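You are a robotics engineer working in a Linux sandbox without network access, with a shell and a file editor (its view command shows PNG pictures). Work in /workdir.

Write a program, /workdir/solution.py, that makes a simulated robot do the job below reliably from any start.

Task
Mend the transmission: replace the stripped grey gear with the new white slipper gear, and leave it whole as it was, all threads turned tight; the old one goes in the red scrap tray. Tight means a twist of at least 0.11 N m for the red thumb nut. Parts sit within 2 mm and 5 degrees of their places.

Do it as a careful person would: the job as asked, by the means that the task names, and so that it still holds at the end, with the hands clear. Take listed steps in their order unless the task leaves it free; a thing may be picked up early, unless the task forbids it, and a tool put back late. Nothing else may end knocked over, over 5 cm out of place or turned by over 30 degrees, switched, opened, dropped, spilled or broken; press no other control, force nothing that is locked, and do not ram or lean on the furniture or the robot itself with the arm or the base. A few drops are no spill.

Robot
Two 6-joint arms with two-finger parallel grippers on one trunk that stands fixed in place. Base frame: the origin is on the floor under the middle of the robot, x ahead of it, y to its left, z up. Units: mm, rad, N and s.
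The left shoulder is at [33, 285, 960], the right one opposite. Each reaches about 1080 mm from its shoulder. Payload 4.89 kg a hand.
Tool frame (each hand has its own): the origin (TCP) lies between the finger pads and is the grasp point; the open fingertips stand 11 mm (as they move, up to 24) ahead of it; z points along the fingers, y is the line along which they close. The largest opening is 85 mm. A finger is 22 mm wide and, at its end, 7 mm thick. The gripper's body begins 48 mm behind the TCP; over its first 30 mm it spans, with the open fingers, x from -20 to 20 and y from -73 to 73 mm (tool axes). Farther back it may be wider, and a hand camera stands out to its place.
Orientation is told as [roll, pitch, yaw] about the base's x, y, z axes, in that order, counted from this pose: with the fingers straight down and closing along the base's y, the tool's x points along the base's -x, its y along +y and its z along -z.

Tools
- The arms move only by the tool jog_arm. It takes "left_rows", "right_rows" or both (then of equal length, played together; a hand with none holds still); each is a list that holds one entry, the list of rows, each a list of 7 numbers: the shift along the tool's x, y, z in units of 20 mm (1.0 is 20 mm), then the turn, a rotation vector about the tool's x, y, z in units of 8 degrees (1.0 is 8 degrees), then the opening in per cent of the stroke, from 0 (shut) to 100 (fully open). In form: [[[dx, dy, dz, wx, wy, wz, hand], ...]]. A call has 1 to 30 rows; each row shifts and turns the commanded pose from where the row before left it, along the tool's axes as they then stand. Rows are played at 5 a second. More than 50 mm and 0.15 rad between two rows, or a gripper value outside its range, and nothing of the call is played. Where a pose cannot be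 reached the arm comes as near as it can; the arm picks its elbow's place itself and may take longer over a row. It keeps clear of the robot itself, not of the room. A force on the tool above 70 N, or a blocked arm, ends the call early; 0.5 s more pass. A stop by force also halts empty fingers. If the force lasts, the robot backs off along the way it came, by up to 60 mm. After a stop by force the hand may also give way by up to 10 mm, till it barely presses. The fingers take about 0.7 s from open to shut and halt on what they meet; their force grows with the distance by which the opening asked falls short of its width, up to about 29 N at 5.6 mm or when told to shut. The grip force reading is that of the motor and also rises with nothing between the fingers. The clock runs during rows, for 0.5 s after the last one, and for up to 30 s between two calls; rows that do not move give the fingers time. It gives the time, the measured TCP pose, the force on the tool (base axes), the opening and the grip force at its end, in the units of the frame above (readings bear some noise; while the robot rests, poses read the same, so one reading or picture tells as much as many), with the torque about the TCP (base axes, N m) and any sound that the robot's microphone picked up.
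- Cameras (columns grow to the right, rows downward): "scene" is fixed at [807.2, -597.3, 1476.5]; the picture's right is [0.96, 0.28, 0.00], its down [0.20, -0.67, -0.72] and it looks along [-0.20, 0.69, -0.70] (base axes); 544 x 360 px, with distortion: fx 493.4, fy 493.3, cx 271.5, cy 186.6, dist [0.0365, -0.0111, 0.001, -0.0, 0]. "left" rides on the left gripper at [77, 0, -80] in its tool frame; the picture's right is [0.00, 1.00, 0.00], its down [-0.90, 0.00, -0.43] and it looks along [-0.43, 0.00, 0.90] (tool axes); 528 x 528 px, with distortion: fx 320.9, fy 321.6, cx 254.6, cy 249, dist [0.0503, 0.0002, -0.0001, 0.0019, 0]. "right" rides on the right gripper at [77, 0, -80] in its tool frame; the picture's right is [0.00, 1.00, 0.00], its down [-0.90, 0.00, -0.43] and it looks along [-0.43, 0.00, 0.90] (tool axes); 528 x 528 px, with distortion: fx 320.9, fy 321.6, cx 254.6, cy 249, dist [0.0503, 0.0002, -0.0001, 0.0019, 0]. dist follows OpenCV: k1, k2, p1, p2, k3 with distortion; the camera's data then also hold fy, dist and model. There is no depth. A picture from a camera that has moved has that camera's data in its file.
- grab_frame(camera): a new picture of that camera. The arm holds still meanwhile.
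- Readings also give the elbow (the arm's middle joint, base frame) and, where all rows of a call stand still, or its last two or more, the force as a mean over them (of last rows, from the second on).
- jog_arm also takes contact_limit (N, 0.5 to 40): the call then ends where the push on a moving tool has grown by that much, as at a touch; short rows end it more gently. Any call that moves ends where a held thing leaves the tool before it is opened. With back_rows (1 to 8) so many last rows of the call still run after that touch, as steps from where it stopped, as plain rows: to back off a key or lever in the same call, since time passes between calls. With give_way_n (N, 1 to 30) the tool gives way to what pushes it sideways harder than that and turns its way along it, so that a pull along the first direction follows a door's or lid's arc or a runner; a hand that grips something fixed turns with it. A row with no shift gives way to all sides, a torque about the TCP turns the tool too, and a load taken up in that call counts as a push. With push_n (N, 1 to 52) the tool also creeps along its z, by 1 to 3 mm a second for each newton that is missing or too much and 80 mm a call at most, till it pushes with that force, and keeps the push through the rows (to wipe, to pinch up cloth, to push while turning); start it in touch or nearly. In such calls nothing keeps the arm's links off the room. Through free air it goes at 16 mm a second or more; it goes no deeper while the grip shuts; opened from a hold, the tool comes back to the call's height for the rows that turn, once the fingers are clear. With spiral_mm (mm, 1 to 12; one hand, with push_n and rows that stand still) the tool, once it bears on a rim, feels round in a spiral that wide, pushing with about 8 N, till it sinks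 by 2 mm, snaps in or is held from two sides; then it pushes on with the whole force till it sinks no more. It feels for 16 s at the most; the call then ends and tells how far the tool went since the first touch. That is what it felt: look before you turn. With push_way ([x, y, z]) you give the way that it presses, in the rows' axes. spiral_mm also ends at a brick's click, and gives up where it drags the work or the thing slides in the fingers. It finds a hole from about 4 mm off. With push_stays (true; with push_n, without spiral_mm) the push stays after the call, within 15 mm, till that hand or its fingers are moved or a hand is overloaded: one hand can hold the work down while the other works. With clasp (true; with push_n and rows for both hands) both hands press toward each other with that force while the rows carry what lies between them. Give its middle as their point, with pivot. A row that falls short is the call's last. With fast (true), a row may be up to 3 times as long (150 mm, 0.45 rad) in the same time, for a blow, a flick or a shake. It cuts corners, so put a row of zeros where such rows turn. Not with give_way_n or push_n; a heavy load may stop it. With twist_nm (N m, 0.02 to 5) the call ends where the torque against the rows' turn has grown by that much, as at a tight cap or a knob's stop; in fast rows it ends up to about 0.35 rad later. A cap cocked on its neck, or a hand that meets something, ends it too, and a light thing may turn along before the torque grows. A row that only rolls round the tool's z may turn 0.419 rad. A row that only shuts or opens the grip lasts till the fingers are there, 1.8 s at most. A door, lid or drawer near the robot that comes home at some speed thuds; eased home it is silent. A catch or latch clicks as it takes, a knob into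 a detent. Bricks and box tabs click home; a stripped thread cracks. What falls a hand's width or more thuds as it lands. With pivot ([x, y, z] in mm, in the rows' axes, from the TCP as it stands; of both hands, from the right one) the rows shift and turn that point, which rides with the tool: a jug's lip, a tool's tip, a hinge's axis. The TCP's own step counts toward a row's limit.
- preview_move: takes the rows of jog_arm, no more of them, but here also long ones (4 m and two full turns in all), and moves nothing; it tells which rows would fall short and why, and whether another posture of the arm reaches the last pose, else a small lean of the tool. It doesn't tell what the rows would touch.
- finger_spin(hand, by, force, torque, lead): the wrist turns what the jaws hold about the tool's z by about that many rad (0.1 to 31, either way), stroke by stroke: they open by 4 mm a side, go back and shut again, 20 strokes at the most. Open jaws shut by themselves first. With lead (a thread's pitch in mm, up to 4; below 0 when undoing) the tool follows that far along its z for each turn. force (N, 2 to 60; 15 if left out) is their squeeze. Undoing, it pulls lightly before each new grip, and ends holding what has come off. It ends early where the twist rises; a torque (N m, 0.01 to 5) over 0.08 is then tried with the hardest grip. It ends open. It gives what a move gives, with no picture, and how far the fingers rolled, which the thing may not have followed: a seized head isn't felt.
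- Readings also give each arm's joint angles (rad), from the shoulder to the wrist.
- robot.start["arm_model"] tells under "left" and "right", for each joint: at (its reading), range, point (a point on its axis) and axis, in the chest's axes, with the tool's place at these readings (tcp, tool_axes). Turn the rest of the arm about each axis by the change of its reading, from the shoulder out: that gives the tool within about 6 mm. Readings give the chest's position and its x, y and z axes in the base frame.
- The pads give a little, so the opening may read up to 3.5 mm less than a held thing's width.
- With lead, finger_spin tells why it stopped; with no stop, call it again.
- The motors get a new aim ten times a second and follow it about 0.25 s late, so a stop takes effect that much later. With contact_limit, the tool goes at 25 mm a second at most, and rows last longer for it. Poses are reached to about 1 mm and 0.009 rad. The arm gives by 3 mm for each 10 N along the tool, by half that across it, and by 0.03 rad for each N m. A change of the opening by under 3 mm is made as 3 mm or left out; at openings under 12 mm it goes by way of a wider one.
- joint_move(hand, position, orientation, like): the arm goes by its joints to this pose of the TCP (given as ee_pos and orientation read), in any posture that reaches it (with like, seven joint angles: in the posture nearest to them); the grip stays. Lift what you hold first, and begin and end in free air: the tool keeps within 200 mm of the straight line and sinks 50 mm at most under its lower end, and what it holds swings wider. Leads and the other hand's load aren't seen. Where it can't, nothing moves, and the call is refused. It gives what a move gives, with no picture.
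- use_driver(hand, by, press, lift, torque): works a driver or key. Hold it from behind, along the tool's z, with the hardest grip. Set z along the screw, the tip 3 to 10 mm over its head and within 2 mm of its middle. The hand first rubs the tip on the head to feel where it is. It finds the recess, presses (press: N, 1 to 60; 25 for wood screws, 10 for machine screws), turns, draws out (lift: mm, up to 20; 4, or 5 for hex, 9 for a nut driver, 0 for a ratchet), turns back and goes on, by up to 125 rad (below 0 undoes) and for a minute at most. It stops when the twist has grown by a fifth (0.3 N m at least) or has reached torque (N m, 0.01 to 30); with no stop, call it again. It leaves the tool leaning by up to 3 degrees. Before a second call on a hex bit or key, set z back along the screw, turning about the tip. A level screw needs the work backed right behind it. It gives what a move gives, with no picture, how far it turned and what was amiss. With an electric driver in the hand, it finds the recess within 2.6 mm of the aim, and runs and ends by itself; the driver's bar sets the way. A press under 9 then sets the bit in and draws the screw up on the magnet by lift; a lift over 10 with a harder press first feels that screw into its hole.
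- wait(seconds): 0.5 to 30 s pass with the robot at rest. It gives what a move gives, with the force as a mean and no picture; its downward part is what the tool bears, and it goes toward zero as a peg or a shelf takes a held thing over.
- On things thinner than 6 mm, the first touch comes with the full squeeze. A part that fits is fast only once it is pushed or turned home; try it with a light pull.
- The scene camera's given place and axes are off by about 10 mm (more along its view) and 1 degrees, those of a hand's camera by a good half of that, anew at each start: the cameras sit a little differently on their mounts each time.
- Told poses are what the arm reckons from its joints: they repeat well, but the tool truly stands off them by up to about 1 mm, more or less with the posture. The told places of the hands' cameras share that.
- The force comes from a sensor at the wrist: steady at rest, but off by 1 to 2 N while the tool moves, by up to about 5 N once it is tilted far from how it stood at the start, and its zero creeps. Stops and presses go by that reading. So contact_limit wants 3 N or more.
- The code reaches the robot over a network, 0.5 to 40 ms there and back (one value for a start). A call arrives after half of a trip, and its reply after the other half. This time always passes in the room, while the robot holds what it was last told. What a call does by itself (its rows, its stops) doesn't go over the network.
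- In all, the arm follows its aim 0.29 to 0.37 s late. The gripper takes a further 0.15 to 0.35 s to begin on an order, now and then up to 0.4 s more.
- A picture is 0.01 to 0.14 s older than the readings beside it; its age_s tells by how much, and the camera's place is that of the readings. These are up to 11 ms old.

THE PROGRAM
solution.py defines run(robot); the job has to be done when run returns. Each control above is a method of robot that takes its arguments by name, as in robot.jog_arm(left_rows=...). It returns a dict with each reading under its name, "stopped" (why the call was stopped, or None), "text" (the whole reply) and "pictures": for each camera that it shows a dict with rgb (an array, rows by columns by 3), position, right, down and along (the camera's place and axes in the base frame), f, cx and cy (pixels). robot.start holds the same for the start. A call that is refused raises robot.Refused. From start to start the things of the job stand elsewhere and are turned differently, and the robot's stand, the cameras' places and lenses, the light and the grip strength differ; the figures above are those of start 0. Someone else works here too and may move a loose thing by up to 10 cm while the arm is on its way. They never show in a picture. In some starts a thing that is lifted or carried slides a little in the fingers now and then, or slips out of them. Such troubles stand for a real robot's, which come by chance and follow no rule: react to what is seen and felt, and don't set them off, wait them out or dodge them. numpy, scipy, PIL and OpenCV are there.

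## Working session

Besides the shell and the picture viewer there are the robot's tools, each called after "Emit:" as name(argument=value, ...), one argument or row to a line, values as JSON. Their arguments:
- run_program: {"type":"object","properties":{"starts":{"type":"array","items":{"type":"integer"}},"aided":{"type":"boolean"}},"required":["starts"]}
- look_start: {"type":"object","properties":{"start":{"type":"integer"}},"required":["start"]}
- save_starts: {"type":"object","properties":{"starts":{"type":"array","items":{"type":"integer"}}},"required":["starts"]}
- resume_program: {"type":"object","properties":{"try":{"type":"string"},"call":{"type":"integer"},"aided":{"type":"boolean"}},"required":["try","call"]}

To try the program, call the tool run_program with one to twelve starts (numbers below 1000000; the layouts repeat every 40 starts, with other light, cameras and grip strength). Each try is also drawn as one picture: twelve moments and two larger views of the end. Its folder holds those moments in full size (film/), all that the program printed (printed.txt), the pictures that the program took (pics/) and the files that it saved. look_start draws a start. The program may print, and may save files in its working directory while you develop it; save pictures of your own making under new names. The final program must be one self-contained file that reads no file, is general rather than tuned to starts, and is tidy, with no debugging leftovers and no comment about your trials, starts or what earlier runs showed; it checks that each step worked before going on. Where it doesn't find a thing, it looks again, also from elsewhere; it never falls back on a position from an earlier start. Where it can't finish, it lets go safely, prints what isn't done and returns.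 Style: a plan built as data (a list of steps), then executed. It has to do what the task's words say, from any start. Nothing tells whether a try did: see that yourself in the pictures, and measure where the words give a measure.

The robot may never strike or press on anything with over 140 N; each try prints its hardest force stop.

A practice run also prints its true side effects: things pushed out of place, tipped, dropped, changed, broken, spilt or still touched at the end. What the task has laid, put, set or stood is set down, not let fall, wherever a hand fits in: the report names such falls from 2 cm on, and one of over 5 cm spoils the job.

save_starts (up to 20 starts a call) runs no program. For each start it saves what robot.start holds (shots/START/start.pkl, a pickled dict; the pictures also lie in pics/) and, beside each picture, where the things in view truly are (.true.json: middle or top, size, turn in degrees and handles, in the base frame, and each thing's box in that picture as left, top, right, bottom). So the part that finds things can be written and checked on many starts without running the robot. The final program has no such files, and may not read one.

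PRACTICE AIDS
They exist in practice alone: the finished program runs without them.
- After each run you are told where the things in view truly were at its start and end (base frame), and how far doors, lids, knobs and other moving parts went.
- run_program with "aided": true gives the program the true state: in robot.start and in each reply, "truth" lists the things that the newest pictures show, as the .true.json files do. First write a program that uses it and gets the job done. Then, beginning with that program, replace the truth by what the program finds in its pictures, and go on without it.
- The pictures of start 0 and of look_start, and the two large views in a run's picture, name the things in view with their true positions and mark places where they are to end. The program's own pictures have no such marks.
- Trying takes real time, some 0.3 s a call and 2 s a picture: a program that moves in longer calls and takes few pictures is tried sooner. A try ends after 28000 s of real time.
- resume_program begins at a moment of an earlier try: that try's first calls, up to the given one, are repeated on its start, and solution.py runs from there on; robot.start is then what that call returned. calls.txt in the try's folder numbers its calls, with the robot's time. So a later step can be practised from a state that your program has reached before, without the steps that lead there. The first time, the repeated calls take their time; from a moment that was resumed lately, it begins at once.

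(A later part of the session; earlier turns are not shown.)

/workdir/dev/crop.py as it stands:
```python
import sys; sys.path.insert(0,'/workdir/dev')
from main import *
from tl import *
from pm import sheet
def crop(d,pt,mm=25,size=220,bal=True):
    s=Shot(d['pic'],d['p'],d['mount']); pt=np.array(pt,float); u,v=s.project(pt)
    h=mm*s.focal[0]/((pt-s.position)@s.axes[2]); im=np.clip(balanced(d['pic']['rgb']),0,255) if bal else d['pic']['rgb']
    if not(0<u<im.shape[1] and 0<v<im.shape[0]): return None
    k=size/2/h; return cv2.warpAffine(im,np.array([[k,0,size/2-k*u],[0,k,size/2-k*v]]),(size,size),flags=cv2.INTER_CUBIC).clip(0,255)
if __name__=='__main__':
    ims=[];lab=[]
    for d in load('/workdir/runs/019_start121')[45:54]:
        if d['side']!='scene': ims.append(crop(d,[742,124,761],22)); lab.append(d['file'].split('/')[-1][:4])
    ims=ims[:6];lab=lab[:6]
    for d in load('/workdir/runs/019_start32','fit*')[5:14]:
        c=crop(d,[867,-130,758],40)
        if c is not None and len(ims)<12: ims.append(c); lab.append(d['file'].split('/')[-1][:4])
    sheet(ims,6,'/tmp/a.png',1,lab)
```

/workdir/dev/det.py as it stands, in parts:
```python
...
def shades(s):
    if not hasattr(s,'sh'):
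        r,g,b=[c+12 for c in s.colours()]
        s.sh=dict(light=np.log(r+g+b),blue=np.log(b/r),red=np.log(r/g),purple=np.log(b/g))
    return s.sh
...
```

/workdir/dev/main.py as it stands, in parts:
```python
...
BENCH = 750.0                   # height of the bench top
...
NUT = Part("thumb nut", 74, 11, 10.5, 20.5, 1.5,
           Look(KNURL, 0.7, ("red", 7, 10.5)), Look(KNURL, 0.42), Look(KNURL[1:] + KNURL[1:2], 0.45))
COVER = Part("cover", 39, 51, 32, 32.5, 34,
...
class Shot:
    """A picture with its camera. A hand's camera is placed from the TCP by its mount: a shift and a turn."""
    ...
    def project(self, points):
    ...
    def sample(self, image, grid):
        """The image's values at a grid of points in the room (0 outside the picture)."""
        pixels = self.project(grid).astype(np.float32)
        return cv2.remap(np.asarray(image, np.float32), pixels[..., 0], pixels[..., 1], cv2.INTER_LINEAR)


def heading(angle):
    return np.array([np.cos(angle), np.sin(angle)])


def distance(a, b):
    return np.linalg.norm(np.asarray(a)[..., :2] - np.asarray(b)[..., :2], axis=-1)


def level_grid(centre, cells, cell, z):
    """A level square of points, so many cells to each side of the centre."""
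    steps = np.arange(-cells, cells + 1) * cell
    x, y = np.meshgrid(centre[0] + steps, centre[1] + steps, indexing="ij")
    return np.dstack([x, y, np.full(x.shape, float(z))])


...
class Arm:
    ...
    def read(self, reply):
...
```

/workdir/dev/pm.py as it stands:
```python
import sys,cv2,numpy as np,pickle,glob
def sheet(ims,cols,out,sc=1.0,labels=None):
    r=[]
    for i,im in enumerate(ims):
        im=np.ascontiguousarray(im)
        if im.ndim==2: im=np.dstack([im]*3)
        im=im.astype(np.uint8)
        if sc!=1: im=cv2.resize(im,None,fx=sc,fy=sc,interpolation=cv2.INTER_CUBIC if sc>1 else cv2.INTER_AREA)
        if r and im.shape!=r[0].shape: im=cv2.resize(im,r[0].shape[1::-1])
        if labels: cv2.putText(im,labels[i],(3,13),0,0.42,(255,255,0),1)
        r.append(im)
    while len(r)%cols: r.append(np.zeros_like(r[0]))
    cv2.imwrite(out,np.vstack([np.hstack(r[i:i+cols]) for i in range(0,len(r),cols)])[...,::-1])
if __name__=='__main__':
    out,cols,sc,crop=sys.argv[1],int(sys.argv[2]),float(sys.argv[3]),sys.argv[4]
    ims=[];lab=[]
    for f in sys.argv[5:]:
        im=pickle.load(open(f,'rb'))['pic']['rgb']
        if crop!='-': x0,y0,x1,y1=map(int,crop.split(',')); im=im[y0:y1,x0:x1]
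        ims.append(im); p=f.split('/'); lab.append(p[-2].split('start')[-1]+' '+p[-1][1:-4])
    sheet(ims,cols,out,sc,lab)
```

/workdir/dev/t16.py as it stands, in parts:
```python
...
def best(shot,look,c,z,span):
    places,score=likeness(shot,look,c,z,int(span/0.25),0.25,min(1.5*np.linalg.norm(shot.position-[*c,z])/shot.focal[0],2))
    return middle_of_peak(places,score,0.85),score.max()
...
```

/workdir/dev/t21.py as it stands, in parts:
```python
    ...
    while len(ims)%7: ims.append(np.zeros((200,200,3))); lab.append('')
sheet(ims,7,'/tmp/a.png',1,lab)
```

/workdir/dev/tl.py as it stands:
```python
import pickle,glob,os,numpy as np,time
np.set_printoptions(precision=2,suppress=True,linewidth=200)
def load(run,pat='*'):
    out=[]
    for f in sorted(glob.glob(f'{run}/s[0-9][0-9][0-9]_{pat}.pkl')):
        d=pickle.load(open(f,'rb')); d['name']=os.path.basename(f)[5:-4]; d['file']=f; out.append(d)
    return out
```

```bash
cd /workdir/dev; python3 - <<'E'
import pickle,numpy as np
C=pickle.load(open('cases.pkl','rb'))
for i,c in enumerate(C): print(i,c['run'][-8:],c['key'],(np.array(c['c'])-[*c['shaft'][:2],750]).round(),'r %d'%np.hypot(*(np.array(c['c'][:2])-c['shaft'][:2])),'tilt',c['tilt'],len(c['views']))
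print(C[0]['views'][0].keys() if isinstance(C[0]['views'][0],dict) else C[0]['views'][0], type(C[0]['wide']))
E
cat ../runs/020_*/printed.txt | grep -a LANDED | wc -l; python3 -c "
import json;d=json.load(open('/workdir/shots/0/pics/000_scene.true.json'))
for t in d['things']: print({k:v for k,v in t.items() if k not in('box',)})" 2>&1 | cut -c1-220 | head -30
```

```text
0 121 nut [17. 34. 11.] r 38 tilt 180 3
1 121 plate [ 0.  0. 57.] r 0 tilt 0 3
2 202 spring [-15. -56.   6.] r 57 tilt 180 3
3 202 plate [-75.  56.   9.] r 93 tilt 137 3
4 202 old [-82. -32.   4.] r 88 tilt 180 3
5 203 cover [13.  0. 79.] r 13 tilt 28 3
6 204 cover [-1.  3. 67.] r 3 tilt 5 3
7 205 spring [-17.   7.  60.] r 18 tilt 25 3
8 206 nut [70. 38.  5.] r 79 tilt 0 3
9 206 spring [-66. -37.   6.] r 75 tilt 90 3
10 206 plate [-65.  82.   5.] r 104 tilt 0 3
11 206 old [91. 79.  4.] r 120 tilt 180 3
12 209 cover [-95.  40.  25.] r 103 tilt 115 3
13 209 nut [ 60. -30.   5.] r 67 tilt 0 3
14 209 spring [-12. 133.   6.] r 133 tilt 90 3
15 209 plate [ 31. -14.  52.] r 34 tilt 41 3
16 210 nut [ 62. -49.   5.] r 79 tilt 180 3
17 210 spring [ 29. -32.  45.] r 43 tilt 90 3
18 210 plate [ -10. -108.    5.] r 108 tilt 0 3
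19 210 old [-66. -86.   4.] r 108 tilt 180 3
20 211 nut [-41.   5.  49.] r 41 tilt 93 3
21 211 spring [45. -9. 45.] r 45 tilt 0 3
22 211 plate [-52. -66.   9.] r 84 tilt 142 3
23 211 old [-60. -42.  10.] r 73 tilt 167 3
24 212 cover [107. -45.  25.] r 116 tilt 115 3
25 212 spring [98. 65.  6.] r 117 tilt 0 3
26 212 plate [-95.  52.  14.] r 108 tilt 90 3
27 212 old [-31. -81.   4.] r 86 tilt 0 3
28 t32 cover [-12.   4.  79.] r 12 tilt 28 3
dict_keys(['pic', 'p', 'R', 'mount', 'gap', 'truth', 'side', 'where', 'name', 'file']) <class 'dict'>
34
{'name': 'white slipper gear', 'centre': [833.0, -133.0, 754.0], 'size': [54.0, 54.0, 8.0], 'yaw': -157.0, 'tilt': 0, 'foot_top_z': [750.0, 758.0]}
{'name': 'silver pressure plate', 'centre': [721.0, 14.0, 807.0], 'size': [28.0, 28.0, 10.0], 'yaw': -45.0, 'tilt': 0, 'foot_top_z': [802.0, 812.0]}
{'name': 'green slipper spring', 'centre': [721.0, 14.0, 818.0], 'size': [14.0, 14.0, 12.0], 'yaw': -45.0, 'tilt': 0, 'foot_top_z': [812.0, 824.0]}
{'name': 'red thumb nut', 'centre': [721.0, 14.0, 829.0], 'size': [21.0, 21.0, 11.0], 'yaw': -45.0, 'tilt': 0, 'foot_top_z': [824.0, 835.0]}
{'name': 'clear gear cover', 'centre': [721.0, 14.0, 815.0], 'size': [64.0, 64.0, 51.0], 'yaw': -45.0, 'tilt': 0, 'foot_top_z': [789.0, 840.0]}
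{'name': 'stripped grey gear', 'centre': [721.0, 14.0, 798.0], 'size': [54.0, 54.0, 8.0], 'yaw': -45.0, 'tilt': 0, 'foot_top_z': [794.0, 802.0]}
{'name': 'red scrap tray', 'top': [666.0, -72.0, 754.0], 'size': [96.0, 76.0], 'yaw': 53.0}
{'name': 'red scrap tray', 'centre': [666.0, -72.0, 761.0], 'size': [104.0, 84.0, 22.0], 'yaw': 53.0, 'tilt': 0, 'foot_top_z': [750.0, 772.0]}
{'name': 'sponge', 'centre': [841.0, 333.0, 765.0], 'corners': [[891.0, 340.0, 754.0], [815.0, 375.0, 753.0], [792.0, 325.0, 755.0], [868.0, 290.0, 777.0]], 'top_z': 780.0}
{'name': 'charge current dial', 'centre': [955.0, 203.0, 806.0], 'handles': [[955.0, 203.0, 806.0]], 'moves': 'turns', 'axis': [0.0, 0.0, -1.0], 'pivot': [955.0, 203.0, 798.0], 'now': 0.0, 'shut_open': [-60.0, 60.0]}
```

```bash
cd /workdir/dev; sed -i 's/Look(KNURL, 0.7, ("red", 7, 10.5))/Look(KNURL, 0.78, ("red", 7, 10.5))/' main.py; cat > t27.py <<'E'
import sys; sys.path.insert(0,'/workdir/dev')
from main import *
from tl import *
from crop import crop
from pm import sheet
from scipy.optimize import minimize
BODY={'nut':('red',11,((7,0,2),(10.3,2,11))),'spring':('green',12,((6.8,0,12),)),'plate':('grey',10,((14,0,3),(8,3,10))),'cover':('grey',51,((32,0,15),(16.5,15,51))),'old':('grey',8,((26.7,0,8),))}
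def pose_axes(tilt,head): return Rotation.from_euler("ZY",[head,tilt]).as_matrix()
CIRCLE=heading(np.arange(20)*np.pi/10).T
def hulls(key):
    col,H,secs=BODY[key]
    return np.array([[[*(r*w),h-H/2] for h in (a,b) for w in CIRCLE] for r,a,b in secs])
def find_blob(shots,key,centre,span,levels):
    col,H,secs=BODY[key]; size=max(s[0] for s in secs)+H/2; best=(-9,None)
    for z in levels:
        grid=level_grid(centre,int(span+size),1.0,BENCH+z)
        m=np.mean([s.sample(s.masks[col],grid) for s in shots],axis=0)**2
        sc=cv2.blur(m,(int(size),)*2)-cv2.blur(m,(int(2.5*size),)*2)
        sc[distance(grid,centre)>span]=-1
        if sc.max()>best[0]: best=(sc.max(),grid.reshape(-1,3)[sc.argmax()])
    return best
def fit_pose(shots,key,point):
    col,H,secs=BODY[key]; P=hulls(key); size=np.linalg.norm(P,axis=-1).max()+14
    views=[]
    for s in shots:
        scale=s.focal[0]/np.linalg.norm(s.position-point); half=int(size*scale*1.3); corner=np.rint(s.project(point))-half
        views.append((s,corner,cv2.getRectSubPix(s.masks[col].astype(np.float32),(2*half+1,)*2,tuple(corner+half)),int(3*scale)))
    def sil(pose,v):
        s,corner,mask,band=v; pts=s.project(pose[:3]+P@pose_axes(*pose[3:]).T)-corner
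        im=np.zeros(mask.shape,np.uint8)
        for h in pts: cv2.fillConvexPoly(im,cv2.convexHull(np.rint(h*16).astype(np.int32)),255,cv2.LINE_AA,4)
        return im
    def misfit(pose):
        t=0
        for v in views:
            im=cv2.erode(sil(pose,v),np.ones((2,2))) if 0 else sil(pose,v)
            around=cv2.dilate(im,np.ones((2*v[3]+1,)*2)); a=im.astype(np.float32); m=v[2]
            both=(a*m).sum(); t+=both/(a.sum()+((around-a)*m).sum()+1)
        return -t/len(views)
    starts=[np.r_[point,t,h] for t in (0.3,0.9,1.57,2.3,2.85) for h in np.arange(8)*np.pi/4]
    def polish(p,n): return minimize(misfit,p,method='Nelder-Mead',options=dict(initial_simplex=p+np.vstack([np.zeros(5),np.diag([2,2,2,.25,.25])]),maxfev=n,xatol=.02,fatol=1e-3))
    R=sorted((polish(p,40) for p in starts),key=lambda r:r.fun)
    R=sorted((polish(r.x,200) for r in R[:8]),key=lambda r:r.fun)
    return R,views,sil
if __name__=='__main__':
    C=pickle.load(open('cases.pkl','rb')); ims=[];lab=[]
    for i,c in enumerate(C):
        if len(sys.argv)>1 and str(i) not in sys.argv[1:]: continue
        t0=time.time(); shots=[Shot(d['pic'],d['p'],d['mount']) for d in c['views']]
        for s in shots: s.masks['grey']=~s.masks['wood']&~s.masks['purple']
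        T=np.array(c['c']); st,pt=find_blob(shots,c['key'],T+[8,-6,0],25,range(5,66,5) if c['key'] in('nut','spring') else [BODY[c['key']][1]/2+2])
        R,views,sil=fit_pose(shots,c['key'],pt); x=R[0].x; ax=pose_axes(*x[3:])[:,2]
        alt=next((r for r in R if pose_axes(*r.x[3:])[:,2]@ax<0.7),None)
        print(i,c['key'],'z%d'%(T[2]-750),'blob %.2f'%st,(pt-T).round(),'fit %.2f'%-R[0].fun,(x[:3]-T).round(1),'tilt %d/%d'%(np.degrees(np.arccos(ax[2])),c['tilt']),'alt',alt and '%.2f'%-alt.fun,'%.1fs'%(time.time()-t0))
        v=views[0]; d=c['views'][0]; half=v[2].shape[0]//2
        im=cv2.getRectSubPix(np.ascontiguousarray(d['pic']['rgb']),v[2].shape,tuple(v[1]+half)); im=cv2.resize(im,(180,180)); 
        for m,colr in ((v[2]>0.5,(255,255,0)),(sil(x,v)>127,(0,255,255))):
            cv2.drawContours(im,cv2.findContours(cv2.resize(m.astype(np.uint8),(180,180)),cv2.RETR_LIST,1)[0],-1,colr,1)
        ims.append(im); lab.append('%d %s'%(i,c['key']))
    sheet(ims,8,'/tmp/a.png',1,lab)
E
time python3 t27.py
```

```text
0 nut z11 blob 0.40 [29. -9.  4.] fit 0.68 [30.3 -9.5  8.7] tilt 47/180 alt 0.68 0.7s
1 plate z57 blob 0.42 [ -8.   0. -50.] fit 0.71 [ -1.6  -1.6 -65.9] tilt 157/0 alt 0.71 0.7s
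2 spring z6 blob 0.78 [1. 1. 4.] fit 0.85 [0.3 0.7 1.5] tilt 170/180 alt 0.85 0.5s
3 plate z9 blob 0.43 [ 0.  1. -2.] fit 0.73 [ 0.8  0.2 -0.5] tilt 129/137 alt None 0.6s
4 old z4 blob 0.33 [-10.  10.   2.] fit 0.76 [ 0.4 -0.6  0.6] tilt 1/180 alt 0.76 0.7s
5 cover z79 blob 0.40 [ -3.  10. -52.] fit 0.89 [ -8.3   0.1 -33. ] tilt 178/28 alt None 1.2s
6 cover z67 blob 0.57 [  4.  -6. -40.] fit 0.88 [ -3.   -1.1 -30.6] tilt 166/5 alt None 1.1s
7 spring z60 blob 0.76 [-1.  0.  5.] fit 0.91 [-0.1 -1.  -0.4] tilt 158/25 alt 0.91 0.6s
8 nut z5 blob 0.76 [ 0.  0. 10.] fit 0.95 [0.1 0.3 3.4] tilt 174/0 alt 0.95 0.6s
9 spring z6 blob 0.74 [ 1.  1. -1.] fit 0.87 [-0.2  0.5 -0.2] tilt 90/90 alt 0.87 0.6s
10 plate z5 blob 0.71 [0. 0. 2.] fit 0.92 [ 0.2  0.  -5.4] tilt 170/0 alt 0.92 0.6s
11 old z4 blob 0.39 [-9. 11.  2.] fit 0.79 [-0.4  0.2  1.2] tilt 172/180 alt 0.79 0.7s
12 cover z25 blob 0.49 [-5. -4.  2.] fit 0.77 [ 2.2  0.1 -2.4] tilt 117/115 alt 0.73 1.2s
13 nut z5 blob 0.46 [ 3. -3.  5.] fit 0.68 [-0.  -0.1  3.2] tilt 169/0 alt None 0.6s
14 spring z6 blob 0.75 [ 0.  0. -1.] fit 0.87 [-0.2 -0.3  0.5] tilt 87/90 alt 0.87 0.5s
15 plate z52 blob 0.20 [ 32.   1. -45.] fit 0.77 [ 55.1  27.1 -34.3] tilt 166/41 alt 0.75 0.7s
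16 nut z5 blob 0.75 [ 0.  0. 10.] fit 0.95 [ 0.2 -0.5  1.9] tilt 173/180 alt None 0.6s
17 spring z45 blob 0.81 [1. 0. 0.] fit 0.80 [ 0.8 -0.1 -1.1] tilt 90/90 alt 0.80 0.6s
18 plate z5 blob 0.70 [ 0. -1.  2.] fit 0.91 [-1.   0.   1.7] tilt 12/0 alt 0.91 0.7s
19 old z4 blob 0.41 [ -8. -10.   2.] fit 0.81 [ 0.5 -0.7  0.9] tilt 7/180 alt 0.81 0.7s
20 nut z49 blob 0.65 [ 0. -2. -4.] fit 0.92 [-0.5 -0.8  0.8] tilt 91/93 alt 0.89 0.7s
21 spring z45 blob 0.80 [2. 0. 0.] fit 0.87 [ 1.3 -0.4 -0.4] tilt 172/0 alt 0.86 0.5s
22 plate z9 blob 0.55 [ 4.  3. -2.] fit 0.78 [1.1 0.7 1.4] tilt 135/142 alt 0.75 0.7s
23 old z10 blob 0.43 [  9. -25.  -4.] fit 0.76 [0.1 0.2 0.6] tilt 15/167 alt 0.76 0.8s
24 cover z25 blob 0.41 [2. 1. 2.] fit 0.74 [ 0.6  0.9 -5.8] tilt 111/115 alt 0.70 1.2s
25 spring z6 blob 0.80 [-1.  2.  4.] fit 0.92 [-1.1  1.4 -0.1] tilt 177/0 alt 0.92 0.5s
26 plate z14 blob 0.28 [-16.   0.  -7.] fit 0.73 [-24.5  -0.9  -1.1] tilt 1/90 alt 0.73 0.6s
27 old z4 blob 0.40 [-8. -8.  2.] fit 0.82 [ 0.2  2.  -0.2] tilt 177/0 alt 0.82 0.7s
28 cover z79 blob 0.34 [ 17.   5. -52.] fit 0.87 [ 13.9  -4.2 -32.6] tilt 158/28 alt None 1.2s
real	0m21.640s
user	0m21.675s
sys	0m0.108s
```

View /tmp/a.png

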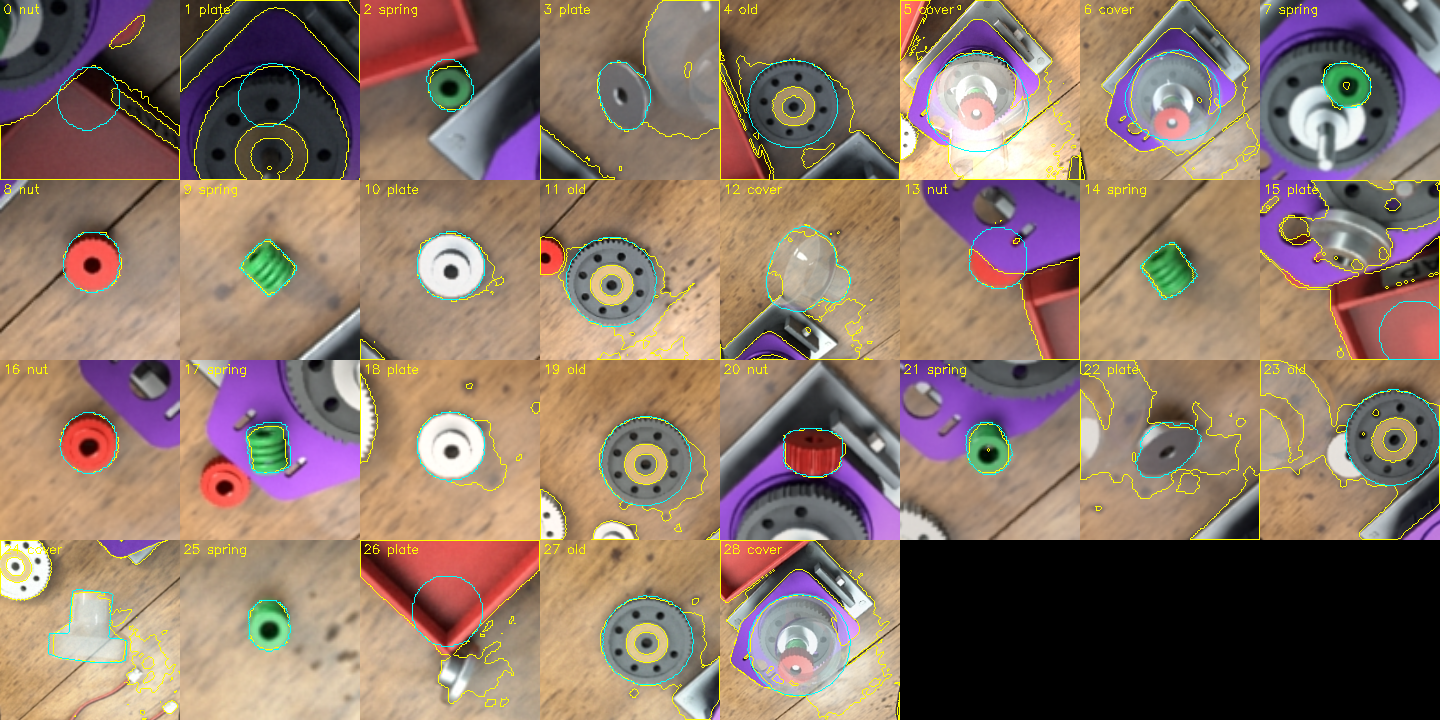

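```bash
cd /workdir/dev; python3 - <<'E'
s=open('t27.py').read()
s=s.replace("        return -t/len(views)\n","""        low=(pose[2]+P@pose_axes(*pose[3:])[2]).min()-BENCH
        return -t/len(views)+0.03*max(0,-low)+0.005*np.clip(low,0,8)
""")
s=s.replace("for s in shots: s.masks['grey']=~s.masks['wood']&~s.masks['purple']","""for s in shots:
            chroma=np.hypot(s.shades['blue'],s.shades['red']); usual=np.median(chroma[s.masks['wood']])
            s.masks['grey']=chroma<0.45*usual; s.masks['haze']=chroma<0.66*usual""")
s=s.replace("'cover':('grey'","'cover':('haze'").replace("((6.8,0,12),)","((6.5,0,12),)")
s=s.replace("if len(sys.argv)>1 and","if i in (0,1,4,6,11,19,27,25,18) or len(sys.argv)>1 and").replace("sheet(ims,8","sheet(ims,7")
open('t27.py','w').write(s)
E
python3 t27.py
```

```text
2 spring z6 blob 0.77 [1. 1. 4.] fit 0.86 [0.1 0.7 1.9] tilt 11/180 alt 0.86 0.6s
3 plate z9 blob 0.49 [ 1.  1. -2.] fit 0.77 [0.4 0.4 0.5] tilt 129/137 alt None 0.7s
5 cover z79 blob 0.41 [ -4.   8. -52.] fit 0.84 [ -5.4   0.6 -32.7] tilt 172/28 alt None 1.2s
7 spring z60 blob 0.75 [-1.  0.  5.] fit 0.83 [-0.2 -1.  -0.1] tilt 155/25 alt 0.83 0.6s
8 nut z5 blob 0.76 [ 0.  0. 10.] fit 0.95 [0.2 0.2 3.4] tilt 166/0 alt 0.94 0.6s
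9 spring z6 blob 0.73 [ 1.  1. -1.] fit 0.91 [-0.2  0.5  0.5] tilt 90/90 alt 0.91 0.6s
10 plate z5 blob 0.72 [0. 0. 2.] fit 0.93 [-0.7  0.3  1.4] tilt 5/0 alt None 0.7s
12 cover z25 blob 0.58 [-5. -4.  2.] fit 0.86 [0.5 0.  0.9] tilt 115/115 alt 0.79 1.2s
13 nut z5 blob 0.46 [ 3. -3.  5.] fit 0.68 [ 0.1 -0.1  3.6] tilt 160/0 alt 0.67 0.7s
14 spring z6 blob 0.74 [ 0.  0. -1.] fit 0.90 [-0.3 -0.2  0.7] tilt 88/90 alt 0.90 0.6s
15 plate z52 blob 0.19 [ 22.   4. -45.] fit 0.67 [ -3.2  31.2 -42.9] tilt 136/41 alt 0.66 0.8s
16 nut z5 blob 0.75 [ 0.  0. 10.] fit 0.95 [ 0.3 -0.5  1.9] tilt 171/180 alt None 0.7s
17 spring z45 blob 0.80 [1. 0. 0.] fit 0.79 [ 0.7 -0.3 -0.6] tilt 90/90 alt 0.79 0.7s
20 nut z49 blob 0.65 [ 0. -2. -4.] fit 0.88 [-0.5 -0.8  0.8] tilt 91/93 alt 0.85 0.7s
21 spring z45 blob 0.79 [2. 0. 0.] fit 0.87 [ 1.2 -0.3  0.1] tilt 176/0 alt 0.86 0.6s
22 plate z9 blob 0.57 [ 4.  2. -2.] fit 0.79 [1.4 0.4 0.4] tilt 136/142 alt 0.76 0.7s
23 old z10 blob 0.40 [ 10. -25.  -4.] fit 0.75 [ 0.4 -0.1 -3. ] tilt 6/167 alt 0.74 0.9s
24 cover z25 blob 0.50 [3. 4. 2.] fit 0.85 [-0.4  1.2  0.5] tilt 114/115 alt 0.78 1.2s
26 plate z14 blob 0.27 [ 2.  6. -7.] fit 0.55 [-1.6  4.8  3.4] tilt 86/90 alt 0.54 0.8s
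28 cover z79 blob 0.41 [ 13.  12. -52.] fit 0.77 [  9.3  15.6 -48.8] tilt 152/28 alt 0.76 1.4s
```

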